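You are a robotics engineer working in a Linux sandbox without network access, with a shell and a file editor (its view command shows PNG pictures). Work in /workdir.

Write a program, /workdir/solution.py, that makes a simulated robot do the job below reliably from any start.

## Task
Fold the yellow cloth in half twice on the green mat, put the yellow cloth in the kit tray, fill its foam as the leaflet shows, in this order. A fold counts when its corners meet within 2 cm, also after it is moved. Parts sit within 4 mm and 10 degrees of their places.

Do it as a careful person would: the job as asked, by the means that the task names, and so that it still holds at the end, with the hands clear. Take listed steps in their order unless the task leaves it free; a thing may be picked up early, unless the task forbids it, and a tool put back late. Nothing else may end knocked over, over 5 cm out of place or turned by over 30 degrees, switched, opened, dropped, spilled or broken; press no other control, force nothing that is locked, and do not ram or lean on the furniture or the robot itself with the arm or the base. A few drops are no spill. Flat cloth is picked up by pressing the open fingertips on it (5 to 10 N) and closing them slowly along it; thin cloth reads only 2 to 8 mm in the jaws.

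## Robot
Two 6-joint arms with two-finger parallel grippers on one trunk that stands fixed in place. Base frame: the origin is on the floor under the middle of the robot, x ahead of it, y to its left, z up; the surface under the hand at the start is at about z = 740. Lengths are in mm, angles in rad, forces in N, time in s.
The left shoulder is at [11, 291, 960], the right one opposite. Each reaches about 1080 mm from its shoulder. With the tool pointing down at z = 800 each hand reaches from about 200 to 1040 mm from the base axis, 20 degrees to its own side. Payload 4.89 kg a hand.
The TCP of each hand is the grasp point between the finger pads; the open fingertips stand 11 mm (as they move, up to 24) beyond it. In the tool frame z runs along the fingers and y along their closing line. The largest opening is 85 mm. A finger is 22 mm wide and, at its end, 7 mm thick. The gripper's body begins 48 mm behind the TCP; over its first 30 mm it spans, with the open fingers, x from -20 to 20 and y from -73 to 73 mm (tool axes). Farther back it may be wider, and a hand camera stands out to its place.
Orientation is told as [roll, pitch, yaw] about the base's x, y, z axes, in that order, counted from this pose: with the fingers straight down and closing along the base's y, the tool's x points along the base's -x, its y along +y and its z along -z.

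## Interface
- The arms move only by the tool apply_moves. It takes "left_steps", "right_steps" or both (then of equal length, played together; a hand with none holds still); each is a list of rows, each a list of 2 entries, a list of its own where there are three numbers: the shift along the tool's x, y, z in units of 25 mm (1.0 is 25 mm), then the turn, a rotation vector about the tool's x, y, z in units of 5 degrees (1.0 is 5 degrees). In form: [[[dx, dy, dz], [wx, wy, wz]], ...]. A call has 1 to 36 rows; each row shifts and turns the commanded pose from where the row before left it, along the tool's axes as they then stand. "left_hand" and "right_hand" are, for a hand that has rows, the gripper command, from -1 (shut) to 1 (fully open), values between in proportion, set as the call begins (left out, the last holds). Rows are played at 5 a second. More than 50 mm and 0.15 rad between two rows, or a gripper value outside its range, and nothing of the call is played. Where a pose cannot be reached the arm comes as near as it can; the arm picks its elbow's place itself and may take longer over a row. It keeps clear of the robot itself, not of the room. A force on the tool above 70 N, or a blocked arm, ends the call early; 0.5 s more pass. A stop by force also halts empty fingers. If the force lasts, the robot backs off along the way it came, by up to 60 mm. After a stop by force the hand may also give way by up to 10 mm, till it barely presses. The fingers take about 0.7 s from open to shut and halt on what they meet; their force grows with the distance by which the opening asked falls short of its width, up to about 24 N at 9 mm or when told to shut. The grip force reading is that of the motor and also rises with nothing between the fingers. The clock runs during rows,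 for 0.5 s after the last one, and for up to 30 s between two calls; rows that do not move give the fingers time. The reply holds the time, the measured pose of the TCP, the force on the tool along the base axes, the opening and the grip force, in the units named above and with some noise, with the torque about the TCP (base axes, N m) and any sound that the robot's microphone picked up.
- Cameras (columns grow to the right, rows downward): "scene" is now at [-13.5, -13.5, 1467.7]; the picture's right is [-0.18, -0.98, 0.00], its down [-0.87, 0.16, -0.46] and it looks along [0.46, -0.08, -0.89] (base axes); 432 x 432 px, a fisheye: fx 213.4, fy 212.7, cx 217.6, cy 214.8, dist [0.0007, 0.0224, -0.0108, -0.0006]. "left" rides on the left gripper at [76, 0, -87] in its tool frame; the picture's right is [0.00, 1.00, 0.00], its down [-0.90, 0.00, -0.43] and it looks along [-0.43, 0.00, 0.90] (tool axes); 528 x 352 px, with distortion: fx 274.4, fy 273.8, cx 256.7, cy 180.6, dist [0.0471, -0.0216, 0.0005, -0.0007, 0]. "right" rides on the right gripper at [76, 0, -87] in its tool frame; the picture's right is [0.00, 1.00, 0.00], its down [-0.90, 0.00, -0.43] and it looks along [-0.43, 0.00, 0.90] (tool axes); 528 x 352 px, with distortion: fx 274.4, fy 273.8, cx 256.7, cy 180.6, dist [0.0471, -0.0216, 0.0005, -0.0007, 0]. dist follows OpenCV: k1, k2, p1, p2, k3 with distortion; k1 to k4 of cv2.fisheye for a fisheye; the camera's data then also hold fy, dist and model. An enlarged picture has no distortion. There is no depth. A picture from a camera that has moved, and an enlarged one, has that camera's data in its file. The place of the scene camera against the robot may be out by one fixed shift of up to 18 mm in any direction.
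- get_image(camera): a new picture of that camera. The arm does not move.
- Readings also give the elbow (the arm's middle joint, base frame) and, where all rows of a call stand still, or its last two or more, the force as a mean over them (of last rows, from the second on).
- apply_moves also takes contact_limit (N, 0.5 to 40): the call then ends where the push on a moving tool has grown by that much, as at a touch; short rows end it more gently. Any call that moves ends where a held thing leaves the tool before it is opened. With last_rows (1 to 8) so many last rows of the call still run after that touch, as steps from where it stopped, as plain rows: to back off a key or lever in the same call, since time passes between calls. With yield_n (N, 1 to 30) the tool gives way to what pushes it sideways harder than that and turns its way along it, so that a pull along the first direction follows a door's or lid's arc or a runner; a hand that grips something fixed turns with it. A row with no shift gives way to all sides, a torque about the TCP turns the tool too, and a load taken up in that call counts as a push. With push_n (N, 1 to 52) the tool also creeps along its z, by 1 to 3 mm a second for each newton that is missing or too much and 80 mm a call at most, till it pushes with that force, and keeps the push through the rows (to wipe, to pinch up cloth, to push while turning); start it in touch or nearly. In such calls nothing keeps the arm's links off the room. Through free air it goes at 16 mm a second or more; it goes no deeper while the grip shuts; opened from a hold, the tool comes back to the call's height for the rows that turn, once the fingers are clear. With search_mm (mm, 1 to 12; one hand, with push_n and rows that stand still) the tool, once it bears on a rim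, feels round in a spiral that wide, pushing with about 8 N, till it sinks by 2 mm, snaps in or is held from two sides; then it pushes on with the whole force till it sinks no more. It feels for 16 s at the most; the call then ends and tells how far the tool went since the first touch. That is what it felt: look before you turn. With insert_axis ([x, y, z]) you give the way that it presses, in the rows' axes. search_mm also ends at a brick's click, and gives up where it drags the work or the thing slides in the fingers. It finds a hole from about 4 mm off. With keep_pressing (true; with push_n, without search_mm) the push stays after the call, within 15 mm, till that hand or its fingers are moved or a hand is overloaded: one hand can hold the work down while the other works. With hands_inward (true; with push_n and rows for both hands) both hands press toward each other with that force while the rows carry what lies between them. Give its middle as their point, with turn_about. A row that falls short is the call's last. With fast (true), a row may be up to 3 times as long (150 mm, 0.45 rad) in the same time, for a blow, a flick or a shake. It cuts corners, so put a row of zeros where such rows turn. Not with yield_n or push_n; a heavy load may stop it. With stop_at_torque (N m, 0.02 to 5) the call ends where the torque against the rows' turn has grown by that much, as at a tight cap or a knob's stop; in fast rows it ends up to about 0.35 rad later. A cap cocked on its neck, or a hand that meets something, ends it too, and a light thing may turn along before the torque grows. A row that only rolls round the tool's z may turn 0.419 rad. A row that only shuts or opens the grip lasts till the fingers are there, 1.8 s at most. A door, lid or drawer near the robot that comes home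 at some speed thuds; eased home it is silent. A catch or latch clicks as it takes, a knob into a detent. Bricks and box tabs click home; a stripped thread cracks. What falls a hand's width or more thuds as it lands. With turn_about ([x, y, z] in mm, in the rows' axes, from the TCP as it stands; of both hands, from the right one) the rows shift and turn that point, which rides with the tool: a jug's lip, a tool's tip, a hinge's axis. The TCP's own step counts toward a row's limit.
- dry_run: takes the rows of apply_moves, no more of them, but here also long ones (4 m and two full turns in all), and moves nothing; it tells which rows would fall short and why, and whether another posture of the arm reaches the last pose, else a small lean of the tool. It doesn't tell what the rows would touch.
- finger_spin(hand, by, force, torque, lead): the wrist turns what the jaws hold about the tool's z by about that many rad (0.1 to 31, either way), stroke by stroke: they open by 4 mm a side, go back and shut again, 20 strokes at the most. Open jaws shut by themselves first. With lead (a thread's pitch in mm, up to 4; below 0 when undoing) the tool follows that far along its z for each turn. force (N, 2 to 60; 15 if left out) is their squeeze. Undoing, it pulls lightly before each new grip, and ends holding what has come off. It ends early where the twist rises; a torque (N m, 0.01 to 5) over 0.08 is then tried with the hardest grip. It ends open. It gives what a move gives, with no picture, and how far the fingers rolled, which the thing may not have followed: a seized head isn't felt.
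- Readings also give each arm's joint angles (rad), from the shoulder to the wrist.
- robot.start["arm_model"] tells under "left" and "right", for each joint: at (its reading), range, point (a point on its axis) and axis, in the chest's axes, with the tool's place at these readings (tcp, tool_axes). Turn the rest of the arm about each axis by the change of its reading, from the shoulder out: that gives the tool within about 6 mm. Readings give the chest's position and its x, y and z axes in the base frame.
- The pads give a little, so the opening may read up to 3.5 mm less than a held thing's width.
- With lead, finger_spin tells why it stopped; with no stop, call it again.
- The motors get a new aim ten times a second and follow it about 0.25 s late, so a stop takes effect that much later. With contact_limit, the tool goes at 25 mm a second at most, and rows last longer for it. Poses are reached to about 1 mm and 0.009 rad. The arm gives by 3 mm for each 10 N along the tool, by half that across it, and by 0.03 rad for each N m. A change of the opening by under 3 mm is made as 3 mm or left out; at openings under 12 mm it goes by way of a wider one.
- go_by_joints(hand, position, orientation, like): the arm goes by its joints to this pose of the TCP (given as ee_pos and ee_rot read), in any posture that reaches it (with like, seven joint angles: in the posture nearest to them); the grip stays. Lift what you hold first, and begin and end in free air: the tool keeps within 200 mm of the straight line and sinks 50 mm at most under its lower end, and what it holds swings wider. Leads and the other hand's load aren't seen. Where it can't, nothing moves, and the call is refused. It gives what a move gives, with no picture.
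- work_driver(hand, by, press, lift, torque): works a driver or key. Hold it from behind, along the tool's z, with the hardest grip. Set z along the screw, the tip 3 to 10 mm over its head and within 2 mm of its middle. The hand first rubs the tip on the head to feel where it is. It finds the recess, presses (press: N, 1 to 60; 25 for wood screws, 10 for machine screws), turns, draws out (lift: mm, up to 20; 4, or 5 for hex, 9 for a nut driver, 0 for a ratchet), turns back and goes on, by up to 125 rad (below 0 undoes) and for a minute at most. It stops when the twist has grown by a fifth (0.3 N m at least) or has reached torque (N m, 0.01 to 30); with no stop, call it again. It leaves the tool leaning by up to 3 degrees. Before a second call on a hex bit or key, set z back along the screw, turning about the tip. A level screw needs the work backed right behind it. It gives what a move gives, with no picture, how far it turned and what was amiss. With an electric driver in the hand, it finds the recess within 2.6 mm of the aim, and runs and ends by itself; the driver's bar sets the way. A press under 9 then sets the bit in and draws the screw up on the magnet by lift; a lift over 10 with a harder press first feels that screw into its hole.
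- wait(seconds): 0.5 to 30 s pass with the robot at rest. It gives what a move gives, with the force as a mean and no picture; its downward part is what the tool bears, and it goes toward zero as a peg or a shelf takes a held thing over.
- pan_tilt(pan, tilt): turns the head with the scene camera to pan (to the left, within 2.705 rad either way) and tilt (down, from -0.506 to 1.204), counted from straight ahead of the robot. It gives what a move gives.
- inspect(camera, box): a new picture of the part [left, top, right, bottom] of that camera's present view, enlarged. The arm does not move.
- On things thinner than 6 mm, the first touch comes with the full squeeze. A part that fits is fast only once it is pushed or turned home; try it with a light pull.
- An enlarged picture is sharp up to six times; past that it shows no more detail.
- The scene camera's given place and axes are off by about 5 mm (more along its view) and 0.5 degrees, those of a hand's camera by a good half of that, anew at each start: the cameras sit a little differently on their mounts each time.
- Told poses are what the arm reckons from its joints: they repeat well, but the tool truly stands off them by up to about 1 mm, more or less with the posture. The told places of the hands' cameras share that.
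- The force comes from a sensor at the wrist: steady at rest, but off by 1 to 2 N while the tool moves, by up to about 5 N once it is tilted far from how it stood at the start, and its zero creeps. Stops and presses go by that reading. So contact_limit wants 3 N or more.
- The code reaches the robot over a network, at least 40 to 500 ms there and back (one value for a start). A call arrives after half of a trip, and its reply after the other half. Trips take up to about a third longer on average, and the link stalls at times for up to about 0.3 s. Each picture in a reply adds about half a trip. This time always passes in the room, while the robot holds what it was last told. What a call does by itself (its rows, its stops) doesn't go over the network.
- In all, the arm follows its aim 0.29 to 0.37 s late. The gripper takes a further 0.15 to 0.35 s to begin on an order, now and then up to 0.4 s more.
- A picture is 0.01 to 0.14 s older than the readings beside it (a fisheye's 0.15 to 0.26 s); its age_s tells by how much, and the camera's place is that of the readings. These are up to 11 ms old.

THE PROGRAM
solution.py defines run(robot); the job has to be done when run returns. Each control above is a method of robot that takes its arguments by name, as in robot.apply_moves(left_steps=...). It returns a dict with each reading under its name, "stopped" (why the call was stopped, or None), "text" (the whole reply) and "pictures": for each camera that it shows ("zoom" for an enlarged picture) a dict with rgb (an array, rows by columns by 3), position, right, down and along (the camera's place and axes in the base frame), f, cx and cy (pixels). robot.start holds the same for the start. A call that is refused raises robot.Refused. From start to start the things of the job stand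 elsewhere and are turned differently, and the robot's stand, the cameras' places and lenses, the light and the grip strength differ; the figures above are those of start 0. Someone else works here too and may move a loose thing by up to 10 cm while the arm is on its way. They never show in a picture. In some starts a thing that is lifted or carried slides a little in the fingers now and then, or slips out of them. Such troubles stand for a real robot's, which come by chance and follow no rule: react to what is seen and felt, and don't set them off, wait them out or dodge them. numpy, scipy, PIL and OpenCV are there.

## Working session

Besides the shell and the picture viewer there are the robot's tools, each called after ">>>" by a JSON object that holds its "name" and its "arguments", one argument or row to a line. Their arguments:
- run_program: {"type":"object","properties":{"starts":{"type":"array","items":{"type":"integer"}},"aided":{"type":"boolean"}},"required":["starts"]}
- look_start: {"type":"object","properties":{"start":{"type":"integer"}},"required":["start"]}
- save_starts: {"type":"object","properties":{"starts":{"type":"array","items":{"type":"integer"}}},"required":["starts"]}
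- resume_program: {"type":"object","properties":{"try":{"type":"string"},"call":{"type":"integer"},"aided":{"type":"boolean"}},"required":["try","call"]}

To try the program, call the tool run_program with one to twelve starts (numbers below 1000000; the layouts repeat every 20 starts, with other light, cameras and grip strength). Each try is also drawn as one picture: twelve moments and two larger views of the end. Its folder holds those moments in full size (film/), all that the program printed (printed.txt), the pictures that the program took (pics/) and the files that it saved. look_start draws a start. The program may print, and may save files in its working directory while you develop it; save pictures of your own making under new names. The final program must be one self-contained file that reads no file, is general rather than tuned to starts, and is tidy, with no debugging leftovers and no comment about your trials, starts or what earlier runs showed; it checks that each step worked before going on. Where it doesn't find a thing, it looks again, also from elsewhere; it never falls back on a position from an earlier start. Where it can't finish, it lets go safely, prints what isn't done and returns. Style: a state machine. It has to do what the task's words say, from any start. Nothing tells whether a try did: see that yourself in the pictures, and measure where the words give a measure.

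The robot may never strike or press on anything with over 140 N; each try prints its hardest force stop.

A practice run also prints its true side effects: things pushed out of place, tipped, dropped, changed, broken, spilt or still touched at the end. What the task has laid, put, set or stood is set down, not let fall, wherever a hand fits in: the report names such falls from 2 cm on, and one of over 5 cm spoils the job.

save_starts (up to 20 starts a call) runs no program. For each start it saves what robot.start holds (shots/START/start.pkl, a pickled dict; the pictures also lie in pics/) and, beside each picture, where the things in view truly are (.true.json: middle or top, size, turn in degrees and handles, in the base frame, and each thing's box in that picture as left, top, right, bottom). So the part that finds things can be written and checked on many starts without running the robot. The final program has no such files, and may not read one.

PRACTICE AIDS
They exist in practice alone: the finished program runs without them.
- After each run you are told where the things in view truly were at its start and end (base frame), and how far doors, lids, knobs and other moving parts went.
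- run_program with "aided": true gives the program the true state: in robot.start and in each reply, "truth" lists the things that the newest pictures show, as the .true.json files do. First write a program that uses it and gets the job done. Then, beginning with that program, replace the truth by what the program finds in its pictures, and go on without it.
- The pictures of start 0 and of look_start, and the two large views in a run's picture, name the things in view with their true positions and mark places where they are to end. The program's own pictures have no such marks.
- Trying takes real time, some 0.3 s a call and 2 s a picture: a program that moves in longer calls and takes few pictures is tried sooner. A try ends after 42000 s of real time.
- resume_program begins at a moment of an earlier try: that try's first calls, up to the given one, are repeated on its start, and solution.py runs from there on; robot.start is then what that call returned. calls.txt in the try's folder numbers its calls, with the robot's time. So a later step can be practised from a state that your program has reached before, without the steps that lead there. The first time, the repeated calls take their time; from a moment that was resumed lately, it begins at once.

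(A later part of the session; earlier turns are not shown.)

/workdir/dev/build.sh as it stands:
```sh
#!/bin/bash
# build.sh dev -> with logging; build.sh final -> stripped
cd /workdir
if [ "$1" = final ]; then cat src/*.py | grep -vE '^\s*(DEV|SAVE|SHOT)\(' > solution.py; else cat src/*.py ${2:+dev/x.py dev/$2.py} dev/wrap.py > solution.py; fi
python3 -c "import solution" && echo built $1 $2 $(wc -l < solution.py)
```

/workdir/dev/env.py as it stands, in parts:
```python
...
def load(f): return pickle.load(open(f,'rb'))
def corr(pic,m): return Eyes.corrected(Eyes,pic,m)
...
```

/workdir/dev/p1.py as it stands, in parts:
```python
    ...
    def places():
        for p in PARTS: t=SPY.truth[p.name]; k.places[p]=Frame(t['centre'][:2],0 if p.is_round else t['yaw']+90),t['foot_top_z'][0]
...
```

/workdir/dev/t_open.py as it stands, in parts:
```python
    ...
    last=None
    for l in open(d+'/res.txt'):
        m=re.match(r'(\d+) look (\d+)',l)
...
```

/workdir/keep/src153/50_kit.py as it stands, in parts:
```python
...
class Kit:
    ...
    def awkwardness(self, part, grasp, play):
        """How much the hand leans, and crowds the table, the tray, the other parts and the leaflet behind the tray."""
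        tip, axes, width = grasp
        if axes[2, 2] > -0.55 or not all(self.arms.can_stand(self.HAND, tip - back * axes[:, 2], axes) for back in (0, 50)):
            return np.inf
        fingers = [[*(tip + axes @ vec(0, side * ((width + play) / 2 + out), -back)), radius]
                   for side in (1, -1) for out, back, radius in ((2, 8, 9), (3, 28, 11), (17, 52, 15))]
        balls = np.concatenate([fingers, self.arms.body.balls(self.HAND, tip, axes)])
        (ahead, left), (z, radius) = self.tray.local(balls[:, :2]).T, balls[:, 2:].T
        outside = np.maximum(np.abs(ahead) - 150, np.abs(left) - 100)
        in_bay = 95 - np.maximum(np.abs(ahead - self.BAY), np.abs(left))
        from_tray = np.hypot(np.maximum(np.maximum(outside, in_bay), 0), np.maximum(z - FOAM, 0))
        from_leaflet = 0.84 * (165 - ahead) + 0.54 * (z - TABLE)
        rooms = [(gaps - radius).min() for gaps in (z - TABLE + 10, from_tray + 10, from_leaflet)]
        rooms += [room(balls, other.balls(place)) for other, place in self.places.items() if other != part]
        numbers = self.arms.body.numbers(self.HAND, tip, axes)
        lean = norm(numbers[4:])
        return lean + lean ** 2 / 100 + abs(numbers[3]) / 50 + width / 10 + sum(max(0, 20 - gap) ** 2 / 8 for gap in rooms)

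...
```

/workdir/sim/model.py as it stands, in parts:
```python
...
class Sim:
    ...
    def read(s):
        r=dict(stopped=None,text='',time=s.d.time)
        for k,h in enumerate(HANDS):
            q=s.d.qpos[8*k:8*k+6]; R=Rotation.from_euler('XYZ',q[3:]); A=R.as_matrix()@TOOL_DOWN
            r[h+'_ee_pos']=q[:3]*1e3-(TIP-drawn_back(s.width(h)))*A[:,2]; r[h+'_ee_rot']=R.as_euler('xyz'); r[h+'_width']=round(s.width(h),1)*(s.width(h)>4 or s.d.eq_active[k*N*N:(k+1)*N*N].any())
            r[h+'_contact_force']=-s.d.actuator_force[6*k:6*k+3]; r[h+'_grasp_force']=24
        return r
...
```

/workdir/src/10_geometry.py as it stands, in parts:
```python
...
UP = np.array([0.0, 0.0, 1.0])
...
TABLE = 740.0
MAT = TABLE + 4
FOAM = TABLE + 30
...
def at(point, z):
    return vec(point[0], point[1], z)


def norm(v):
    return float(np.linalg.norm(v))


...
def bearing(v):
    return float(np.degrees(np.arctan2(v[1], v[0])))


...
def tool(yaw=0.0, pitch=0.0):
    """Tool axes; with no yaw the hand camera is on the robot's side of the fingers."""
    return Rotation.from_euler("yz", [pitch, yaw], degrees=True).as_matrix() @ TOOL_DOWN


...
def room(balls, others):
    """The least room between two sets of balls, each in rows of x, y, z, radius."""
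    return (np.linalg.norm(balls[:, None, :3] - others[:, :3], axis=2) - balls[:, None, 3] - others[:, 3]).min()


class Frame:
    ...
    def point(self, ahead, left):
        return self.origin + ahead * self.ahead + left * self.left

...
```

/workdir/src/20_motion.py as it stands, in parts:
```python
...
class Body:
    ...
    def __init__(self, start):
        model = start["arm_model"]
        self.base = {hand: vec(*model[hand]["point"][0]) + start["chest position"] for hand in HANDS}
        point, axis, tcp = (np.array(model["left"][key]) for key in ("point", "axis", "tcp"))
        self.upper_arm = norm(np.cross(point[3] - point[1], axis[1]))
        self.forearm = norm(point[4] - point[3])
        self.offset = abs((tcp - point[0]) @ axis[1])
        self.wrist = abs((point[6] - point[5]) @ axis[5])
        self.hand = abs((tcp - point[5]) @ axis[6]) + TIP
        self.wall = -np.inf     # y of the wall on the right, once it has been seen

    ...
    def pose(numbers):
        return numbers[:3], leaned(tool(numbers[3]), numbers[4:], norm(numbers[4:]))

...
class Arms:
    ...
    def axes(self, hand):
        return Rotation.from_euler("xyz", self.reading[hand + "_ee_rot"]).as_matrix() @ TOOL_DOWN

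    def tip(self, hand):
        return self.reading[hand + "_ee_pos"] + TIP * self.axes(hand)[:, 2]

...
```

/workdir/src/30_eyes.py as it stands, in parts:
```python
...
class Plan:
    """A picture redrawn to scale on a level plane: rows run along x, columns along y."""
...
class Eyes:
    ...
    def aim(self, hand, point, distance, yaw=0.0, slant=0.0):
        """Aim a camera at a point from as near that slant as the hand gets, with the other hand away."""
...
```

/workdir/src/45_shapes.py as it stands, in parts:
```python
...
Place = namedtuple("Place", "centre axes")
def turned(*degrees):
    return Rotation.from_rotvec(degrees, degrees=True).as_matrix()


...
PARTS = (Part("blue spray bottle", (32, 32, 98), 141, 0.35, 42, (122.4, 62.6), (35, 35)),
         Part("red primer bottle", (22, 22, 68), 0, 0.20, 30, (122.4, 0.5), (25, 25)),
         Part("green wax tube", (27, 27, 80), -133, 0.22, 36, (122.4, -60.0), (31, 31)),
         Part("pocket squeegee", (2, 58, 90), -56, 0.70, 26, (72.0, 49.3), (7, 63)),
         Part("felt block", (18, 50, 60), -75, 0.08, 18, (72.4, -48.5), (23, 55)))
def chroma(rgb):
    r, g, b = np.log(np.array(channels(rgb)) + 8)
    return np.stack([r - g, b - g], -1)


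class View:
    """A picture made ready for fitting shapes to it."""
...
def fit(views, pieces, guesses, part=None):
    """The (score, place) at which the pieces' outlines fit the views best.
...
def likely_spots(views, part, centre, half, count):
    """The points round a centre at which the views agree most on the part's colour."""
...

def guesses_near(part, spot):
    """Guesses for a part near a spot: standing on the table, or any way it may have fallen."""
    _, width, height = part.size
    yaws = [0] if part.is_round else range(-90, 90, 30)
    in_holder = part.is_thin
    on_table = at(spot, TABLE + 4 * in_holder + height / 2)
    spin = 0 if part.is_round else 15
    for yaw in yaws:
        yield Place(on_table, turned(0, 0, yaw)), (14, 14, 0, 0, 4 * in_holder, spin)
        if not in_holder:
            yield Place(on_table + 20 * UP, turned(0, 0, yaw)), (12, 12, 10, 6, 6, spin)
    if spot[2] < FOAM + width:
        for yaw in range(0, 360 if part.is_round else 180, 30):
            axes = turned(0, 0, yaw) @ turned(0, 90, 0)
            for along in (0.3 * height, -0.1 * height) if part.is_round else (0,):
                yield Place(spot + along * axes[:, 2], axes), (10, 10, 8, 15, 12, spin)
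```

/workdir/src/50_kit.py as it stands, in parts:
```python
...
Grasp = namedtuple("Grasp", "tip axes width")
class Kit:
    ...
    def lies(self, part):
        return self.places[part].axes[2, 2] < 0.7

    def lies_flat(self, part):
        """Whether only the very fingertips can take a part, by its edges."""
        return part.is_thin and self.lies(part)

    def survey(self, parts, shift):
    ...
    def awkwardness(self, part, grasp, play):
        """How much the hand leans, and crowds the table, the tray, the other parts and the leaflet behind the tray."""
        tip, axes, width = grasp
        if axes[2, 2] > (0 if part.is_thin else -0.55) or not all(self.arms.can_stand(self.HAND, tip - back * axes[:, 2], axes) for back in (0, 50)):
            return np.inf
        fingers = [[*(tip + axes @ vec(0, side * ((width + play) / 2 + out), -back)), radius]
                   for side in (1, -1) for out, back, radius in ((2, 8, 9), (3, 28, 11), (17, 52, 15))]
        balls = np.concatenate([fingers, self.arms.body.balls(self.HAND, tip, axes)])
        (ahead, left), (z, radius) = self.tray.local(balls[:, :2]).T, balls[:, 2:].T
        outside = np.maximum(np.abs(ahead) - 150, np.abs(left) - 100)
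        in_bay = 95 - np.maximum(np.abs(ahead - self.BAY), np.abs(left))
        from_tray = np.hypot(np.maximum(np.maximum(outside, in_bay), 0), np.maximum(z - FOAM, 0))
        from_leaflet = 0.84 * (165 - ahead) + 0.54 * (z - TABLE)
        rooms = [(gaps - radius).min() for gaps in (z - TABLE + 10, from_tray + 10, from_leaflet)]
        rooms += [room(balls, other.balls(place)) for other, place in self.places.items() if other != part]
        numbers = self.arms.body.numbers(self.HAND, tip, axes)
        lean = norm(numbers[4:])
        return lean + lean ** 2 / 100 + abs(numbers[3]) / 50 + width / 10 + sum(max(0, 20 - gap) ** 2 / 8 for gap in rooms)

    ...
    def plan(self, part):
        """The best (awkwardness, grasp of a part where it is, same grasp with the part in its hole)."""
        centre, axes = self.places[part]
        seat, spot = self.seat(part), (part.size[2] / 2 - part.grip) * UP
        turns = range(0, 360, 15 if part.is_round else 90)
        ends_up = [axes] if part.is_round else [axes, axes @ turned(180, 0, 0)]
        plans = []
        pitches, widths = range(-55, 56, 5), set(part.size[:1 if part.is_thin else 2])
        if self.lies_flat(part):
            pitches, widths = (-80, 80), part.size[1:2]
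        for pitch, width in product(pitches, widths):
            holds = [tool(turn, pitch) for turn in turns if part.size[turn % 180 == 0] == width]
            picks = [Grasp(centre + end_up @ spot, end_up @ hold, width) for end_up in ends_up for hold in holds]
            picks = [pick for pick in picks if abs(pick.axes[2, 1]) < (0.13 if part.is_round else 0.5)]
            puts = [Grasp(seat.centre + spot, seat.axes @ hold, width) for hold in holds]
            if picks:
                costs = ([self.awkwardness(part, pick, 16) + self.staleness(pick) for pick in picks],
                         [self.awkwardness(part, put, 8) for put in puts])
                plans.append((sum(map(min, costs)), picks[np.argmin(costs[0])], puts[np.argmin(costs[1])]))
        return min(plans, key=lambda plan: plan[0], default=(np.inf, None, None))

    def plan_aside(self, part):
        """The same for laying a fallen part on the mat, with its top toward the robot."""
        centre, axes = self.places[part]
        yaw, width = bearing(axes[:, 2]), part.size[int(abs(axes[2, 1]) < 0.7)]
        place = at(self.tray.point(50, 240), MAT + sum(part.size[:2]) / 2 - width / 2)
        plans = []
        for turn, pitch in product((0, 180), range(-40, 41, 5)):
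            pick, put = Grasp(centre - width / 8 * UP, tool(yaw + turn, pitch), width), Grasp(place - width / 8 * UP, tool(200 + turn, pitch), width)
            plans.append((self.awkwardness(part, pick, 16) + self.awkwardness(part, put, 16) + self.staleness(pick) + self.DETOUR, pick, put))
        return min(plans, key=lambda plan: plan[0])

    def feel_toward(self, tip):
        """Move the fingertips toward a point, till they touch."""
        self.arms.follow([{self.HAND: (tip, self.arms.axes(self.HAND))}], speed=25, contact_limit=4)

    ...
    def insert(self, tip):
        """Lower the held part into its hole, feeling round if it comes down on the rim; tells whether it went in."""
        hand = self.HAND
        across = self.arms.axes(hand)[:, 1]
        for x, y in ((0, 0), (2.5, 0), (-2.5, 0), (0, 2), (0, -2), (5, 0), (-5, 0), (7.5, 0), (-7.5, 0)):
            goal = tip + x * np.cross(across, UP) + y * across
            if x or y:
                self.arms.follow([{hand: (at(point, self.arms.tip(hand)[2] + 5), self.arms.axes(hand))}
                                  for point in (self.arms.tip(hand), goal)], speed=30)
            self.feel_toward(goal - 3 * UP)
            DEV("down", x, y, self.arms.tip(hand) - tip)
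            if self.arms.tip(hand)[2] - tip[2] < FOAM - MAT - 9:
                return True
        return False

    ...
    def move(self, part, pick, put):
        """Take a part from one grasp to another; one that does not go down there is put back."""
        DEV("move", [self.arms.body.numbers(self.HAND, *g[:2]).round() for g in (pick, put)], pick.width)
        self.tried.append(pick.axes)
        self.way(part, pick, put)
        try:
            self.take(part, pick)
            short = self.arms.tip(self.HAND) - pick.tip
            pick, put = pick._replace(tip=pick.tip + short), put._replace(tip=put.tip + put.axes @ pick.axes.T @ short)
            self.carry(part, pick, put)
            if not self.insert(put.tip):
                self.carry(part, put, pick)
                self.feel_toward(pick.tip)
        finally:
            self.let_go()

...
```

```bash
cd /workdir
python3 - <<'E'
import re
p='src/50_kit.py'; s=open(p).read()
s=s.replace('''        return part.is_thin and self.lies(part)
''','''        return part.is_thin and abs(self.places[part].axes[2, 0]) > 0.9
''')
s=s.replace('''axes[2, 2] > (0 if part.is_thin else -0.55) or''','''axes[2, 2] > -0.55 or''')
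s=s.replace('''        rooms += [room(balls, other''','''        if rooms[0] < 0:
            return np.inf
        rooms += [room(balls, other''')
s=s.replace('''        pitches, widths = range(-55, 56, 5), set(part.size[:1 if part.is_thin else 2])
        if self.lies_flat(part):
            pitches, widths = (-80, 80), part.size[1:2]
        for pitch, width in product(pitches, widths):
''','''        widths = set(part.size[:1 if part.is_thin and axes[2, 2] > 0.9 else 2])
        for pitch, width in product(range(-55, 56, 5), widths):
''')
s=s.replace('(0.13 if part.is_round else 0.5)','(0.13 if part.is_round else 0.72)')
s=s.replace('''        place = at(self.tray.point(50, 240), MAT + sum(part.size[:2]) / 2 - width / 2)
''','''        height = sum(part.size[:2]) - width
        place, low = at(self.tray.point(50, 240), MAT + height / 2), min(width / 8, height / 3) * UP
''')
s=s.replace('''Grasp(centre - width / 8 * UP, tool(yaw + turn, pitch), width), Grasp(place - width / 8 * UP, tool''','''Grasp(centre - low, tool(yaw + turn, pitch), width), Grasp(place - low, tool''')
s=s.replace('''        across = self.arms.axes(hand)[:, 1]
        for x, y in ((0, 0), (2.5, 0), (-2.5, 0), (0, 2), (0, -2), (5, 0), (-5, 0), (7.5, 0), (-7.5, 0)):
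''','''        across = self.arms.axes(hand)[:, 1]
        under_rim = tip[2] + FOAM - MAT - 5
        for x, y in ((0, 0), (2.5, 0), (-2.5, 0), (0, 2), (0, -2), (5, 0), (-5, 0), (0, 5), (0, -5), (7.5, 0), (-7.5, 0)):
''')
s=s.replace('''            if self.arms.tip(hand)[2] - tip[2] < FOAM - MAT - 9:
                return True
''','''            if self.arms.tip(hand)[2] < under_rim:
                return True
            under_rim = max(under_rim, self.arms.tip(hand)[2] - 15)
''')
s=s.replace('''            short = self.arms.tip(self.HAND) - pick.tip
            pick, put = pick._replace(tip=pick.tip + short), put._replace(tip=put.tip + put.axes @ pick.axes.T @ short)
''','''            short = pick.axes.T @ (self.arms.tip(self.HAND) - pick.tip) * (1, 0, 1)
            pick, put = (grasp._replace(tip=grasp.tip + grasp.axes @ short) for grasp in (pick, put))
''')
s=s.replace('''                self.feel_toward(pick.tip)
''','''                self.insert(pick.tip)
''')
open(p,'w').write(s)
p='src/45_shapes.py'; s=open(p).read()
a=s.index('def guesses_near')
s=s[:a]+'''def guesses_near(part, spot):
    """Guesses for a part near a spot: standing on the table or in its holder, or any way it may have fallen."""
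    height = part.size[2]
    on_table = at(spot, TABLE + 4 * part.is_thin + height / 2)
    spin = 0 if part.is_round else 15
    for yaw in [0] if part.is_round else range(-90, 90, 30):
        yield Place(on_table, turned(0, 0, yaw)), (14, 14, 0, 0, 0, spin)
        if not part.is_thin:
            yield Place(on_table + 20 * UP, turned(0, 0, yaw)), (12, 12, 10, 6, 6, spin)
    for yaw in range(0, 360, 30):
        lying = turned(0, 0, yaw) @ turned(0, 90, 0)
        if spot[2] < FOAM + part.size[1] and (part.is_round or yaw < 180):
            for along in (0.3 * height, -0.1 * height) if part.is_round else (0,):
                yield Place(spot + along * lying[:, 2], lying), (10, 10, 8, 15, 12, spin)


def guesses_on_edge(part, spot):
    """Guesses for a flat part that stands on its side, or leans on something."""
    for yaw, tilt, spin in product(range(0, 360, 30), (10, 35, 60), (0, 90)):
        yield Place(spot, turned(0, 0, yaw) @ turned(0, tilt, 0) @ turned(spin, 0, 0)), (10, 10, 8, 10, 14, 14)


'''
open(p,'w').write(s)
E
cat dev/t_parts.py | head -30; grep -n "def tool" -A6 src/10_geometry.py; grep -n "^[A-Z_]* *=" src/10_geometry.py
```

```text
exec(open('dev/env.py').read()); exec(open('dev/fake.py').read()); import pickle as _pickle,types,time
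os.chdir('/tmp'); exec(open('/workdir/dev/p1.py').read())
Eyes.calibrate=lambda *a:None; Eyes.picture=lambda *a:None; Fake.pan_tilt=Fake.get_image=lambda *a,**k:None
for n in range(20):
    d=load(f'/workdir/data/look{n}.pkl'); SPY=types.SimpleNamespace(truth={t['name']+('_top' if 'top' in t else ''):t for t in d['truth']+d['truth2']})
    out=[]
    def DEV(*a):
        if a[0]=='grip': out.append(str(a[4].round().astype(int).tolist()))
        if a[0]=='over': out.append('>'+str(a[1].round().astype(int).tolist())+' ')
        if a[0]=='down':
            p=PARTS[len(out)//2-1]; c=np.array(SPY.truth['kit tray']['centre'][:2])+p.seat; SPY.truth[p.name].update(centre=[*c,744+p.size[2]/2],yaw=-90,foot_top_z=[744,0])
    t=time.time()
    try: run(Fake(n))
    except StepFailed as e: import traceback; print('FAIL',e,[f.lineno for f in traceback.extract_tb(e.__traceback__)])
    print(n,''.join(out).replace(', ',','),round(time.time()-t))
76:def tool(yaw=0.0, pitch=0.0):
77-    """Tool axes; with no yaw the hand camera is on the robot's side of the fingers."""
78-    return Rotation.from_euler("yz", [pitch, yaw], degrees=True).as_matrix() @ TOOL_DOWN
79-
80-
81-def leaned(axes, toward, degrees):
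82-    """Tool axes with the wrist leaned over in a level direction."""
15:HANDS = ("left", "right")
16:SIDE = {"left": 1.0, "right": -1.0}
17:UP = np.array([0.0, 0.0, 1.0])
18:TOOL_DOWN = np.diag([-1.0, 1.0, -1.0])
19:FULL_OPEN = 85.0
20:TIP = 24.0              # shut fingertips beyond the TCP
21:ROW_TIME = 0.2
22:MAX_ROWS = 36
23:STILL = [[0, 0, 0], [0, 0, 0]]
24:STIFFNESS = 3.3         # of the arm along the tool, N/mm
26:TABLE = 740.0
27:MAT = TABLE + 4
28:FOAM = TABLE + 30
29:CLOTH = 300.0           # side of the open cloth
30:HOVER = TABLE + 120     # fingertips stand over everything on the table from here up
31:CLEAR = TABLE + 170     # and travel at this height
```

```bash
cd /workdir && cat dev/env.py | head -20; nproc; cat > dev/t_find.py <<'E'
exec(open('dev/env.py').read())
import glob,re,sys,time,pickle
from multiprocessing import Pool
def jobs(pat,names):
    for d in sorted(sum([glob.glob('runs/'+p+'_*') for p in pat],[])):
        last=None
        for l in open(d+'/res.txt'):
            m=re.match(r'(\d+) rough tray',l)
            if m: rough=int(m[1]); bay=np.array(re.findall(r'\[(.*?)\]',l)[0].split(),float)
            m=re.match(r'(\d+) find ([a-z ]+) ([\d.]+)',l)
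            if m and any(n in m[2] for n in names): yield d,int(m[1]),m[2],rough,bay
def one(j):
    d,n,name,rough,bay=j; part=[p for p in PARTS if p.name==name][0]
    L=lambda k:pickle.load(open(f'{d}/p{k:03d}.pkl','rb'))
    plan=Plan(L(rough)['pic'],bay,500,TABLE,2.0); white=np.median(np.median(chroma(plan.rgb)[200:300],0)[90:180],0)
    ks=[k for k in (int(f[-7:-4]) for f in sorted(glob.glob(d+'/p???.pkl'))) if k<=n][-3:]
    P=[L(k) for k in ks]; views=[View(p['pic'],white) for p in P]; T=P[-1]['truth'][name]
    pic=P[1]['pic']; aim=pic['position']+240*np.array(pic['along']); 
    if norm(aim[:2]-T['centre'][:2])>120: return ''
    spots=likely_spots(views,part,aim,110,2); out=f"{d[5:]} {n} T{np.array(T['centre']).astype(int).tolist()} {T['yaw']:.0f} {T['tilt']:.0f}"
    for g in (guesses_near,guesses_on_edge):
        t=time.time(); sc,pl=fit(views,part.pieces,[x for s in spots for x in g(part,s)],part)
        out+=f" | {sc:.2f} {(pl.centre-T['centre']).round().astype(int).tolist()} tilt {np.degrees(np.arccos(pl.axes[2,2])):.0f} n {pl.axes[2,0]:.1f}"
    return out+f' {time.time()-t:.1f}s\n'
with Pool(4) as p: print(''.join(p.map(one,list(jobs(sys.argv[1].split(','),sys.argv[2:])))).replace(', ',','))
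E
dev/build.sh dev && python3 dev/t_find.py 153,155 squee felt
```

```text
import glob,pickle,sys,os
for f in sorted(glob.glob('/workdir/src/*.py')): exec(compile(open(f).read(),f,'exec'))
np.set_printoptions(precision=2,suppress=True,linewidth=200)
def DEV(*a): print(*a)
def SAVE(*a,**k): pass
def TRUE(): return ''
def load(f): return pickle.load(open(f,'rb'))
def corr(pic,m): return Eyes.corrected(Eyes,pic,m)
def show(ims,cols=3,name='m'):
    ims=[np.clip(i,0,255).astype(np.uint8) for i in ims]; ims=[np.dstack([i]*3) if i.ndim==2 else i for i in ims]
    h=max(i.shape[0] for i in ims); w=max(i.shape[1] for i in ims); rows=-(-len(ims)//cols)
    W=np.zeros((rows*h,cols*w,3),np.uint8)
    for k,i in enumerate(ims): W[k//cols*h:k//cols*h+i.shape[0],k%cols*w:k%cols*w+i.shape[1]]=i
    cv2.imwrite(f'/workdir/view/{name}.png',W[...,::-1])
def TRUTH(p): return ''
def SHOT(*a): pass
2
built dev 1613
153_start1 515 T[559,-345,789] -90 2 | 0.57 [-1,3,0] tilt 0 n 0.0 | 0.64 [4,4,1] tilt 9 n -0.2 5.3s
153_start1 532 T[558,-345,789] -90 3 | 0.56 [-3,4,0] tilt 0 n 0.0 | 0.58 [-2,6,-7] tilt 8 n -0.1 5.4s
153_start1 556 T[478,-296,770] 130 0 | 0.39 [0,4,0] tilt 0 n 0.0 | 0.40 [0,5,-2] tilt 3 n 0.0 4.9s
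153_start12 291 T[509,-345,789] -90 2 | 0.75 [-1,1,0] tilt 0 n 0.0 | 0.79 [2,1,3] tilt 6 n -0.1 4.6s
153_start12 314 T[695,-379,770] -166 0 | 0.59 [0,0,1] tilt 2 n 0.0 | 0.59 [1,0,1] tilt 2 n -0.0 5.0s
153_start16 288 T[559,-345,789] -90 2 | 0.61 [-6,1,0] tilt 0 n 0.0 | 0.66 [3,2,-8] tilt 6 n -0.1 4.8s
153_start16 312 T[704,-355,770] -51 0 | 0.31 [-1,3,0] tilt 0 n 0.0 | 0.47 [1,3,-8] tilt 1 n -0.0 4.6s
153_start17 385 T[509,-395,789] -90 2 | 0.72 [-1,-1,0] tilt nan n 0.0 | 0.83 [2,-1,-2] tilt 4 n 0.1 4.6s
153_start17 408 T[614,-513,770] -19 0 | 0.51 [1,-2,0] tilt 0 n 0.0 | 0.60 [1,-2,-5] tilt 1 n -0.0 4.7s
153_start18 319 T[559,-395,789] -90 2 | 0.61 [-1,-1,0] tilt 0 n 0.0 | 0.76 [4,-2,-2] tilt 6 n -0.1 3.8s
153_start18 342 T[771,-387,770] 23 0 | 0.47 [0,-2,0] tilt 2 n 0.0 | 0.47 [0,-2,0] tilt 1 n 0.0 4.9s
153_start19 491 T[559,-345,789] -90 2 | 0.67 [-1,2,0] tilt 0 n 0.0 | 0.72 [2,1,1] tilt 4 n 0.1 3.7s
153_start19 514 T[740,-362,770] -123 0 | 0.55 [0,1,0] tilt 0 n 0.0 | 0.57 [0,1,2] tilt 1 n 0.0 5.0s
153_start2 301 T[559,-345,789] -90 2 | 0.68 [1,-1,0] tilt 0 n 0.0 | 0.77 [5,0,5] tilt 9 n 0.1 4.5s
153_start2 325 T[677,-472,770] -126 0 | 0.53 [0,1,6] tilt 3 n 0.0 | 0.54 [0,2,6] tilt 3 n -0.0 4.3s
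153_start3 335 T[559,-345,789] -90 2 | 0.65 [-1,-1,0] tilt 0 n 0.0 | 0.80 [-1,-2,-6] tilt 2 n -0.0 4.5s
153_start3 358 T[470,-422,770] -134 0 | 0.52 [-1,0,-3] tilt 3 n 0.0 | 0.58 [0,-1,-6] tilt 1 n -0.0 3.7s
153_start3 378 T[471,-378,770] -110 0 | 0.46 [-1,-2,0] tilt 0 n 0.0 | 0.60 [0,-1,-5] tilt 0 n -0.0 4.4s
153_start6 320 T[609,-445,789] -90 2 | 0.63 [-3,1,0] tilt 0 n 0.0 | 0.71 [2,2,-4] tilt 6 n 0.1 5.3s
153_start6 343 T[862,-530,770] -168 0 | 0.48 [0,2,0] tilt 2 n 0.0 | 0.49 [2,1,-5] tilt 1 n 0.0 4.5s
153_start7 333 T[609,-395,789] -90 2 | 0.64 [-1,1,0] tilt 0 n 0.0 | 0.79 [0,-1,-5] tilt 2 n -0.0 5.2s
153_start7 356 T[756,-433,770] 24 0 | 0.58 [0,0,-4] tilt 1 n 0.0 | 0.59 [0,0,-4] tilt 2 n -0.0 5.2s
153_start8 668 T[559,-395,789] -90 2 | 0.66 [-2,2,0] tilt 0 n 0.0 | 0.76 [3,1,-2] tilt 6 n 0.1 4.6s
153_start8 694 T[633,-402,770] 83 0 | 0.60 [0,1,-1] tilt 2 n 0.0 | 0.59 [0,2,-1] tilt 2 n 0.0 4.4s
153_start9 296 T[509,-345,789] -90 2 | 0.60 [0,-3,0] tilt 0 n 0.0 | 0.72 [5,-2,-1] tilt 6 n -0.1 4.9s
153_start9 320 T[663,-451,770] -61 0 | 0.42 [-2,-1,2] tilt 2 n -0.0 | 0.42 [-2,-1,2] tilt 3 n -0.0 4.4s
155_start1 45 T[559,-345,789] -90 2 | 0.58 [-1,3,0] tilt 0 n 0.0 | 0.66 [6,5,-3] tilt 7 n -0.1 5.0s
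155_start1 66 T[613,-331,753] -94 76 | 0.79 [-4,0,1] tilt 107 n -1.0 | 0.79 [-4,1,2] tilt 73 n -1.0 4.9s
155_start1 83 T[613,-331,753] -94 76 | 0.76 [-3,1,2] tilt 108 n -1.0 | 0.76 [-2,1,2] tilt 73 n -1.0 5.1s
155_start1 129 T[778,33,745] 0 90 | 0.71 [3,3,-4] tilt 89 n -1.0 | 0.72 [3,3,-5] tilt 87 n -1.0 5.2s
155_start1 150 T[735,53,745] 109 90 | 0.76 [2,3,1] tilt 89 n -1.0 | 0.76 [2,3,1] tilt 89 n -1.0 5.0s
155_start1 194 T[752,-138,789] -91 174 | 0.48 [-4,2,0] tilt 0 n 0.0 | 0.59 [2,4,7] tilt 14 n -0.2 5.3s
155_start2 45 T[559,-345,789] -90 2 | 0.68 [1,-1,0] tilt 0 n 0.0 | 0.79 [1,0,4] tilt 3 n 0.0 4.4s
155_start2 63 T[562,-352,789] -90 3 | 0.65 [4,0,0] tilt 0 n 0.0 | 0.87 [6,0,5] tilt 5 n -0.1 4.1s
155_start2 105 T[509,-353,753] -90 105 | 0.89 [2,0,7] tilt 72 n -1.0 | 0.89 [2,0,7] tilt 72 n -0.9 4.5s
155_start2 149 T[485,-241,741] -177 90 | 0.82 [1,2,5] tilt 92 n -1.0 | 0.83 [1,-2,6] tilt 86 n -1.0 4.6s
155_start2 166 T[486,-241,741] -177 90 | 0.75 [-1,-2,5] tilt 86 n -1.0 | 0.73 [-1,-1,6] tilt 86 n -1.0 4.5s
155_start3 45 T[559,-345,789] -90 2 | 0.64 [-2,-1,0] tilt 0 n 0.0 | 0.83 [0,-1,-6] tilt 1 n 0.0 4.5s
155_start3 66 T[625,-459,769] 24 90 | 0.35 [-6,14,20] tilt 0 n 0.0 | 0.61 [-3,3,0] tilt 83 n -0.0 5.5s
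155_start3 87 T[625,-459,769] 24 90 | 0.46 [3,-12,20] tilt 0 n 0.0 | 0.92 [0,0,-4] tilt 90 n -0.1 4.6s
155_start3 108 T[625,-459,769] 24 90 | 0.43 [-8,13,20] tilt 0 n 0.0 | 0.66 [-1,0,-1] tilt 90 n 0.0 5.3s
155_start3 141 T[625,-459,769] 24 90 | 0.32 [-80,118,-21] tilt 97 n -0.9 | 0.52 [-64,118,-37] tilt 12 n -0.2 4.7s
155_start3 162 T[625,-459,769] 24 90 | 0.47 [4,-13,20] tilt 0 n 0.0 | 0.92 [0,-1,-4] tilt 89 n -0.1 5.8s
155_start3 204 T[625,-459,769] 24 90 | 0.33 [-83,119,-23] tilt 99 n -0.9 | 0.57 [-3,6,-2] tilt 94 n 0.0 5.0s
155_start3 216 T[625,-459,769] 24 90 | 0.34 [-81,117,-21] tilt 96 n -0.9 | 0.56 [-4,7,-2] tilt 92 n 0.0 5.9s
155_start3 237 T[625,-459,769] 24 90 | 0.49 [4,-12,20] tilt 0 n 0.0 | 0.93 [0,-1,-5] tilt 90 n 0.0 5.1s
155_start3 312 T[625,-459,769] 24 90 | 0.49 [4,-13,20] tilt 0 n 0.0 | 0.90 [-1,-1,-4] tilt 90 n -0.0 6.1s
155_start4 45 T[509,-345,789] -90 2 | 0.79 [-1,0,0] tilt 0 n 0.0 | 0.82 [-1,-1,0] tilt 3 n -0.0 5.1s
155_start4 108 T[703,-192,799] -178 90 | 0.65 [-1,13,-10] tilt 0 n 0.0 | 0.99 [2,0,-1] tilt 90 n 0.0 5.6s
155_start5 45 T[509,-345,789] -90 2 | 0.60 [-3,2,0] tilt 0 n 0.0 | 0.67 [6,2,-3] tilt 8 n -0.1 4.7s
155_start5 66 T[568,-383,741] 2 90 | 0.88 [-2,1,4] tilt 86 n -1.0 | 0.88 [-3,1,5] tilt 86 n -1.0 4.8s
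155_start5 87 T[680,50,745] 110 90 | 0.88 [0,1,2] tilt 93 n -1.0 | 0.88 [0,1,2] tilt 92 n -1.0 5.5s
155_start5 131 T[748,-138,771] 92 90 | 0.89 [-1,1,1] tilt 92 n -1.0 | 0.89 [0,1,1] tilt 92 n -1.0 4.3s
155_start5 154 T[746,-141,771] 91 90 | 0.87 [1,1,0] tilt 88 n -1.0 | 0.87 [1,1,0] tilt 91 n -1.0 4.0s
155_start6 45 T[609,-445,789] -90 2 | 0.64 [-3,1,0] tilt 0 n 0.0 | 0.72 [4,2,-6] tilt 6 n -0.1 4.6s
155_start6 88 T[780,-49,745] 110 90 | 1.06 [-1,0,-1] tilt 90 n -1.0 | 1.06 [-1,0,-1] tilt 90 n -1.0 5.5s
155_start6 100 T[780,-49,745] 110 90 | 1.07 [0,0,-2] tilt 90 n -1.0 | 1.07 [0,0,-2] tilt 90 n -1.0 4.6s
155_start6 112 T[780,-49,745] 110 90 | 1.04 [-1,0,-2] tilt 90 n -1.0 | 1.04 [-1,0,-2] tilt 90 n -1.0 5.1s
155_start6 124 T[780,-49,745] 110 90 | 1.06 [0,0,-1] tilt 90 n -1.0 | 1.06 [-1,0,-1] tilt 90 n -1.0 5.1s
155_start7 45 T[609,-395,789] -90 2 | 0.66 [-2,0,0] tilt 0 n 0.0 | 0.78 [1,-1,-3] tilt 4 n 0.1 4.3s
155_start7 66 T[701,-393,741] -163 90 | 1.11 [-1,0,-2] tilt 89 n -1.0 | 1.06 [-1,0,-2] tilt 86 n -1.0 3.4s
155_start7 88 T[783,-5,745] -70 90 | 1.16 [-1,0,-1] tilt 91 n -1.0 | 1.16 [-1,0,-1] tilt 91 n -1.0 2.8s
155_start7 100 T[783,-5,745] -70 90 | 1.15 [0,0,-2] tilt 91 n -1.0 | 1.15 [-1,0,-2] tilt 91 n -1.0 2.3s
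155_start7 112 T[783,-5,745] -70 90 | 1.15 [-1,1,-1] tilt 91 n -1.0 | 1.15 [-1,1,-1] tilt 91 n -1.0 3.4s
155_start7 124 T[783,-5,745] -70 90 | 1.16 [-1,1,-2] tilt 91 n -1.0 | 1.16 [-1,1,-2] tilt 89 n -1.0 5.5s
155_start8 45 T[559,-395,789] -90 2 | 0.70 [-2,1,0] tilt 0 n 0.0 | 0.76 [2,1,-1] tilt 4 n 0.1 3.8s
155_start8 87 T[728,0,745] 110 90 | 0.99 [0,1,-1] tilt 88 n -1.0 | 0.99 [0,1,-1] tilt 88 n -1.0 4.2s
155_start8 131 T[694,-282,759] -159 84 | 0.89 [0,2,-2] tilt 96 n -1.0 | 0.89 [0,2,-2] tilt 84 n -0.9 4.5s
155_start8 148 T[692,-285,745] -165 90 | 0.94 [-1,1,-1] tilt 92 n -1.0 | 0.94 [-1,1,-1] tilt 89 n -1.0 2.8s
155_start8 165 T[692,-285,745] -165 90 | 0.91 [-1,2,-1] tilt 91 n -1.0 | 0.91 [-1,2,-1] tilt 89 n -1.0 3.4s
155_start8 186 T[737,2,745] -68 90 | 1.01 [-1,0,-1] tilt 88 n -1.0 | 1.01 [-1,0,-1] tilt 92 n -1.0 2.3s
/workdir/dev/t_find.py:23: RuntimeWarning: invalid value encountered in arccos
  out+=f" | {sc:.2f} {(pl.centre-T['centre']).round().astype(int).tolist()} tilt {np.degrees(np.arccos(pl.axes[2,2])):.0f} n {pl.axes[2,0]:.1f}"
```

```bash
cd /workdir && python3 - <<'E'
p='src/45_shapes.py'; s=open(p).read()
a=s.index('def guesses_near')
s=s[:a]+'''def guesses_near(part, spot):
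    """Guesses for a part near a spot: standing on the table or in its holder, or any way it may have fallen."""
    height = part.size[2]
    on_table = at(spot, TABLE + 4 * part.is_thin + height / 2)
    spin = 0 if part.is_round else 15
    for yaw in [0] if part.is_round else range(-90, 90, 30):
        yield Place(on_table, turned(0, 0, yaw)), (14, 14, 0, 0, 4 * part.is_thin, spin)
        if not part.is_thin:
            yield Place(on_table + 20 * UP, turned(0, 0, yaw)), (12, 12, 10, 6, 6, spin)
    if spot[2] < FOAM + part.size[1]:
        for yaw in range(0, 360 if part.is_round else 180, 30):
            axes = turned(0, 0, yaw) @ turned(0, 90, 0)
            for along in (0.3 * height, -0.1 * height) if part.is_round else (0,):
                yield Place(spot + along * axes[:, 2], axes), (10, 10, 8, 15, 12, spin)
    if part.is_thin:
        for yaw, (lean, on_side) in product(range(0, 360, 30), ((35, 0), (60, 0), (10, 90), (35, 90), (60, 90))):
            yield Place(spot, turned(0, 0, yaw) @ turned(0, lean, 0) @ turned(on_side, 0, 0)), (10, 10, 8, 10, 14, 14)


'''
open(p,'w').write(s)
p='dev/t_find.py'; s=open(p).read()
s=s.replace("""    L=lambda k:pickle.load(open(f'{d}/p{k:03d}.pkl','rb'))
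""","""    m=np.array(eval(re.findall(r'calibrate right (\\[.*?\\])',open(d+'/res.txt').read())[-1]))
    def L(k): p=pickle.load(open(f'{d}/p{k:03d}.pkl','rb')); p['pic']=corr(p['pic'],m); return p
""").replace("(guesses_near,guesses_on_edge)","(guesses_near,)").replace("    return out+f' {time.time()-t:.1f}s\\n'","    return out+'\\n' if norm(pl.centre-T['centre'])>3.5 or abs(abs(pl.axes[2,2])-abs(np.cos(np.radians(T['tilt']))))>.07 else f'{sc:.2f} '").replace('Pool(4)','Pool(2)')
open(p,'w').write(s)
E
dev/build.sh dev && python3 dev/t_find.py 153,155 squee
```

```text
built dev 1610
0.79 0.78 0.81 0.84 0.83 0.80 0.80 0.81 0.80 0.81 0.80 0.80 0.81 0.78 1.14 1.13 1.23 1.22 0.80 0.79 155_start2 63 T[562,-352,789] -90 3 | 0.87 [6,-1,0] tilt 5 n 0.1
1.02 1.02 0.95 0.83 0.68 155_start3 87 T[625,-459,769] 24 90 | 0.89 [0,0,-1] tilt 86 n 0.1
0.67 155_start3 162 T[625,-459,769] 24 90 | 0.73 [2,-6,0] tilt 93 n -0.0
0.65 0.64 0.93 0.94 0.80 1.02 0.85 1.11 1.21 1.19 1.19 0.81 1.20 1.20 1.19 1.20 0.79 1.15 1.20 1.20 1.19 1.19 0.86 0.90 1.22 1.07 1.13 1.12 1.22 
```

```bash
cd /workdir && python3 - <<'E'
p='src/50_kit.py'; s=open(p).read()
s=s.replace('''        turns = range(0, 360, 15 if part.is_round else 90)
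        ends_up = [axes] if part.is_round else [axes, axes @ turned(180, 0, 0)]
        plans = []
        widths = set(part.size[:1 if part.is_thin and axes[2, 2] > 0.9 else 2])
''','''        turns, widths = range(0, 360, 15 if part.is_round else 90), set(part.size[:2])
        if part.is_thin and axes[2, 2] > 0.98:      # loose in its holder: the jaws set it upright
            upright = turned(0, 0, bearing(axes[:, 0]))
            centre, axes, widths = centre + (axes - upright) @ spot, upright, part.size[:1]
        ends_up = [axes] if part.is_round else [axes, axes @ turned(180, 0, 0)]
        plans = []
''')
open(p,'w').write(s)
E
dev/build.sh dev p2
cat > dev/k.sh <<'E'
#!/bin/bash
# compact kit log
for g in "$@"; do for d in $(ls -d runs/${g}* | sort -V); do echo "== ${d#runs/}"; grep -E '^[0-9]+ (find|move|took|down|check|FAIL)' $d/res.txt | tail -n +${F:-1} | tr -d "[]{}()" | sed 's/array//g; s/pocket squeegee/sq/; s/\.,//g; s/the commanded pose.*//; s/,//g' | tr -s ' ' | cut -c1-110 | head -${N:-16}; done; done
E
chmod +x dev/k.sh
```

```text
built dev p2 1649
```

>>> {"name": "run_program", "arguments": {
  "starts": [1,3,5,6,7,8],
  "aided": true
}}

```text
start 1: the program ran to its end; ended at 567 s after 220 calls; force stops 0; side effects: none; picture: runs/156_start1/film.png
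truly, at the start (base frame, mm): yellow cloth middle [739.0, 270.0, 762.0], its own corners [[701.0, 306.0, 745.0], [654.0, 249.0, 745.0], [836.0, 223.0, 745.0], [853.0, 340.0, 745.0]], 34% lying open; green mat top [725.0, 180.0, 744.0], turned 90.0 degrees; kit tray top [630.0, -190.0, 744.0], turned -90.0 degrees; blue spray bottle middle [658.0, -406.0, 789.0], turned -98.0 degrees; red primer bottle middle [781.0, -449.0, 774.0], turned 80.0 degrees; green wax tube middle [827.0, -351.0, 780.0], turned 20.0 degrees; pocket squeegee middle [559.0, -345.0, 789.0], turned -90.0 degrees; felt block middle [478.0, -296.0, 770.0], turned 130.0 degrees; kit tray middle [680.0, -190.0, 755.0], turned -90.0 degrees
truly, at the end (base frame, mm): yellow cloth middle [739.0, 270.0, 762.0], its own corners [[701.0, 306.0, 745.0], [654.0, 249.0, 745.0], [836.0, 223.0, 745.0], [853.0, 340.0, 745.0]], 34% lying open; green mat top [725.0, 180.0, 744.0], turned 90.0 degrees; kit tray top [630.0, -190.0, 744.0], turned -90.0 degrees; blue spray bottle middle [658.0, -406.0, 789.0], turned -98.0 degrees; red primer bottle middle [781.0, -449.0, 774.0], turned 80.0 degrees; green wax tube middle [827.0, -351.0, 780.0], turned 20.0 degrees; pocket squeegee middle [755.0, -141.0, 789.0], turned 90.0 degrees; felt block middle [478.0, -296.0, 770.0], turned 130.0 degrees; kit tray middle [680.0, -190.0, 755.0], turned -90.0 degrees; wax tin middle [480.0, 735.0, 748.0], turned -100.0 degrees; brush middle [580.0, 745.0, 749.0], turned -96.0 degrees

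start 3: the program ran to its end; ended at 300 s after 138 calls; force stops 0; side effects: none; picture: runs/156_start3/film.png
truly, at the start (base frame, mm): yellow cloth middle [759.0, 264.0, 759.0], its own corners [[721.0, 332.0, 761.0], [681.0, 264.0, 745.0], [849.0, 171.0, 746.0], [891.0, 317.0, 745.0]], 32% lying open; green mat top [725.0, 180.0, 744.0], turned 90.0 degrees; kit tray top [630.0, -190.0, 744.0], turned -90.0 degrees; blue spray bottle middle [647.0, -431.0, 789.0], turned -131.0 degrees; red primer bottle middle [664.0, -379.0, 774.0], turned -6.0 degrees; green wax tube middle [808.0, -374.0, 780.0], turned 58.0 degrees; pocket squeegee middle [559.0, -345.0, 789.0], turned -90.0 degrees; felt block middle [470.0, -422.0, 770.0], turned -134.0 degrees; kit tray middle [680.0, -190.0, 755.0], turned -90.0 degrees
truly, at the end (base frame, mm): yellow cloth middle [759.0, 264.0, 759.0], its own corners [[721.0, 332.0, 761.0], [681.0, 264.0, 745.0], [849.0, 171.0, 746.0], [891.0, 317.0, 745.0]], 32% lying open; green mat top [725.0, 180.0, 744.0], turned 90.0 degrees; kit tray top [630.0, -190.0, 744.0], turned -90.0 degrees; blue spray bottle middle [647.0, -431.0, 789.0], turned -131.0 degrees; red primer bottle middle [664.0, -379.0, 774.0], turned -6.0 degrees; green wax tube middle [808.0, -374.0, 780.0], turned 58.0 degrees; pocket squeegee middle [513.0, -387.0, 741.0], turned -131.0 degrees; felt block middle [468.0, -423.0, 770.0], turned -135.0 degrees; kit tray middle [680.0, -190.0, 755.0], turned -90.0 degrees; wax tin middle [480.0, 735.0, 748.0], turned -100.0 degrees; brush middle [580.0, 745.0, 749.0], turned -96.0 degrees

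start 5: the program ran to its end; ended at 161 s after 82 calls; force stops 0; side effects: none; picture: runs/156_start5/film.png
truly, at the start (base frame, mm): yellow cloth middle [641.0, 194.0, 760.0], its own corners [[595.0, 226.0, 758.0], [568.0, 159.0, 745.0], [759.0, 144.0, 745.0], [742.0, 298.0, 747.0]], 32% lying open; green mat top [675.0, 180.0, 744.0], turned 90.0 degrees; kit tray top [580.0, -190.0, 744.0], turned -90.0 degrees; blue spray bottle middle [681.0, -410.0, 789.0], turned -118.0 degrees; red primer bottle middle [617.0, -355.0, 774.0], turned 105.0 degrees; green wax tube middle [765.0, -371.0, 780.0], turned 141.0 degrees; pocket squeegee middle [509.0, -345.0, 789.0], turned -90.0 degrees; felt block middle [578.0, -460.0, 770.0], turned -22.0 degrees; kit tray middle [630.0, -190.0, 755.0], turned -90.0 degrees
truly, at the end (base frame, mm): yellow cloth middle [641.0, 194.0, 760.0], its own corners [[595.0, 226.0, 758.0], [568.0, 159.0, 745.0], [759.0, 144.0, 745.0], [742.0, 298.0, 747.0]], 32% lying open; green mat top [675.0, 180.0, 744.0], turned 90.0 degrees; kit tray top [579.0, -192.0, 744.0], turned -89.0 degrees; blue spray bottle middle [681.0, -410.0, 789.0], turned -118.0 degrees; red primer bottle middle [618.0, -357.0, 774.0], turned 106.0 degrees; green wax tube middle [765.0, -371.0, 780.0], turned 141.0 degrees; pocket squeegee middle [702.0, -140.0, 789.0], turned 91.0 degrees; felt block middle [578.0, -460.0, 770.0], turned -22.0 degrees; kit tray middle [629.0, -191.0, 755.0], turned -89.0 degrees; cleaning kit leaflet middle [919.0, -301.0, 873.0], turned -91.0 degrees; brush middle [530.0, 745.0, 749.0], turned -96.0 degrees; wax tin middle [430.0, 735.0, 748.0], turned -100.0 degrees

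start 6: the program ran to its end; ended at 285 s after 127 calls; force stops 0; side effects: none; picture: runs/156_start6/film.png
truly, at the start (base frame, mm): yellow cloth middle [854.0, 152.0, 758.0], its own corners [[821.0, 198.0, 749.0], [773.0, 145.0, 745.0], [957.0, 91.0, 745.0], [954.0, 240.0, 747.0]], 35% lying open; green mat top [775.0, 80.0, 744.0], turned 90.0 degrees; kit tray top [680.0, -290.0, 744.0], turned -90.0 degrees; blue spray bottle middle [806.0, -470.0, 789.0], turned -100.0 degrees; red primer bottle middle [874.0, -468.0, 774.0], turned 58.0 degrees; green wax tube middle [722.0, -473.0, 780.0], turned -132.0 degrees; pocket squeegee middle [609.0, -445.0, 789.0], turned -90.0 degrees; felt block middle [862.0, -530.0, 770.0], turned -168.0 degrees; kit tray middle [730.0, -290.0, 755.0], turned -90.0 degrees
truly, at the end (base frame, mm): yellow cloth middle [854.0, 152.0, 758.0], its own corners [[821.0, 198.0, 749.0], [773.0, 145.0, 745.0], [957.0, 91.0, 745.0], [954.0, 240.0, 747.0]], 35% lying open; green mat top [775.0, 80.0, 744.0], turned 90.0 degrees; kit tray top [659.0, -301.0, 744.0], turned -87.0 degrees; blue spray bottle middle [806.0, -470.0, 789.0], turned -100.0 degrees; red primer bottle middle [874.0, -468.0, 774.0], turned 58.0 degrees; green wax tube middle [722.0, -473.0, 780.0], turned -132.0 degrees; pocket squeegee middle [529.0, -379.0, 741.0], turned 2.0 degrees; kit tray middle [709.0, -299.0, 755.0], turned -87.0 degrees; wax tin middle [530.0, 635.0, 748.0], turned -100.0 degrees; red pack middle [435.0, 645.0, 748.0], turned -87.0 degrees; brush middle [630.0, 645.0, 749.0], turned -96.0 degrees; mailer right inner wall middle [490.0, 746.0, 741.0], turned to 0.0 degrees (shut 90.0, open 0.0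)
truly, parts that move: mailer right inner wall turns from 90 (shut) to 0 (open) degrees: 0 at the start, 0 to 0 on the way, 0 at the end

start 7: the program ran to its end; ended at 369 s after 172 calls; force stops 0; side effects: none; picture: runs/156_start7/film.png
truly, at the start (base frame, mm): yellow cloth middle [765.0, 146.0, 757.0], its own corners [[730.0, 194.0, 753.0], [685.0, 139.0, 745.0], [878.0, 97.0, 745.0], [870.0, 256.0, 746.0]], 40% lying open; green mat top [775.0, 130.0, 744.0], turned 90.0 degrees; kit tray top [680.0, -240.0, 744.0], turned -90.0 degrees; blue spray bottle middle [670.0, -499.0, 789.0], turned -94.0 degrees; red primer bottle middle [824.0, -427.0, 774.0], turned 78.0 degrees; green wax tube middle [504.0, -442.0, 780.0], turned 160.0 degrees; pocket squeegee middle [609.0, -395.0, 789.0], turned -90.0 degrees; felt block middle [756.0, -433.0, 770.0], turned 24.0 degrees; kit tray middle [730.0, -240.0, 755.0], turned -90.0 degrees
truly, at the end (base frame, mm): yellow cloth middle [765.0, 146.0, 757.0], its own corners [[730.0, 194.0, 753.0], [685.0, 139.0, 745.0], [878.0, 97.0, 745.0], [870.0, 256.0, 746.0]], 40% lying open; green mat top [775.0, 130.0, 744.0], turned 90.0 degrees; kit tray top [680.0, -240.0, 744.0], turned -90.0 degrees; blue spray bottle middle [670.0, -499.0, 789.0], turned -94.0 degrees; red primer bottle middle [837.0, -397.0, 751.0], turned 157.0 degrees; green wax tube middle [504.0, -442.0, 780.0], turned 160.0 degrees; pocket squeegee middle [778.0, 0.0, 745.0], turned -70.0 degrees; felt block middle [756.0, -433.0, 770.0], turned 24.0 degrees; kit tray middle [730.0, -240.0, 755.0], turned -90.0 degrees; wax tin middle [530.0, 685.0, 748.0], turned -100.0 degrees; red pack middle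 [435.0, 695.0, 748.0], turned -87.0 degrees; brush middle [630.0, 695.0, 749.0], turned -96.0 degrees

start 8: the program ran to its end; ended at 140 s after 73 calls; force stops 0; side effects: none; picture: runs/156_start8/film.png
truly, at the start (base frame, mm): yellow cloth middle [698.0, 249.0, 759.0], its own corners [[672.0, 286.0, 745.0], [611.0, 240.0, 745.0], [788.0, 169.0, 745.0], [808.0, 329.0, 745.0]], 37% lying open; green mat top [725.0, 130.0, 744.0], turned 90.0 degrees; kit tray top [630.0, -240.0, 744.0], turned -90.0 degrees; blue spray bottle middle [698.0, -439.0, 789.0], turned -10.0 degrees; red primer bottle middle [774.0, -457.0, 774.0], turned -23.0 degrees; green wax tube middle [704.0, -530.0, 780.0], turned -162.0 degrees; pocket squeegee middle [559.0, -395.0, 789.0], turned -90.0 degrees; felt block middle [633.0, -402.0, 770.0], turned 83.0 degrees
truly, at the end (base frame, mm): yellow cloth middle [698.0, 249.0, 759.0], its own corners [[672.0, 286.0, 745.0], [611.0, 240.0, 745.0], [788.0, 169.0, 745.0], [808.0, 329.0, 745.0]], 37% lying open; green mat top [725.0, 130.0, 744.0], turned 90.0 degrees; kit tray top [630.0, -240.0, 744.0], turned -90.0 degrees; blue spray bottle middle [698.0, -439.0, 789.0], turned -10.0 degrees; red primer bottle middle [774.0, -457.0, 774.0], turned -23.0 degrees; green wax tube middle [704.0, -530.0, 780.0], turned -162.0 degrees; pocket squeegee middle [520.0, -390.0, 755.0], turned -115.0 degrees; felt block middle [633.0, -402.0, 770.0], turned 83.0 degrees; kit tray middle [680.0, -240.0, 755.0], turned -90.0 degrees; wax tin middle [480.0, 685.0, 748.0], turned -100.0 degrees; brush middle [580.0, 695.0, 749.0], turned -96.0 degrees; red pack middle [385.0, 695.0, 748.0], turned -87.0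 degrees
```

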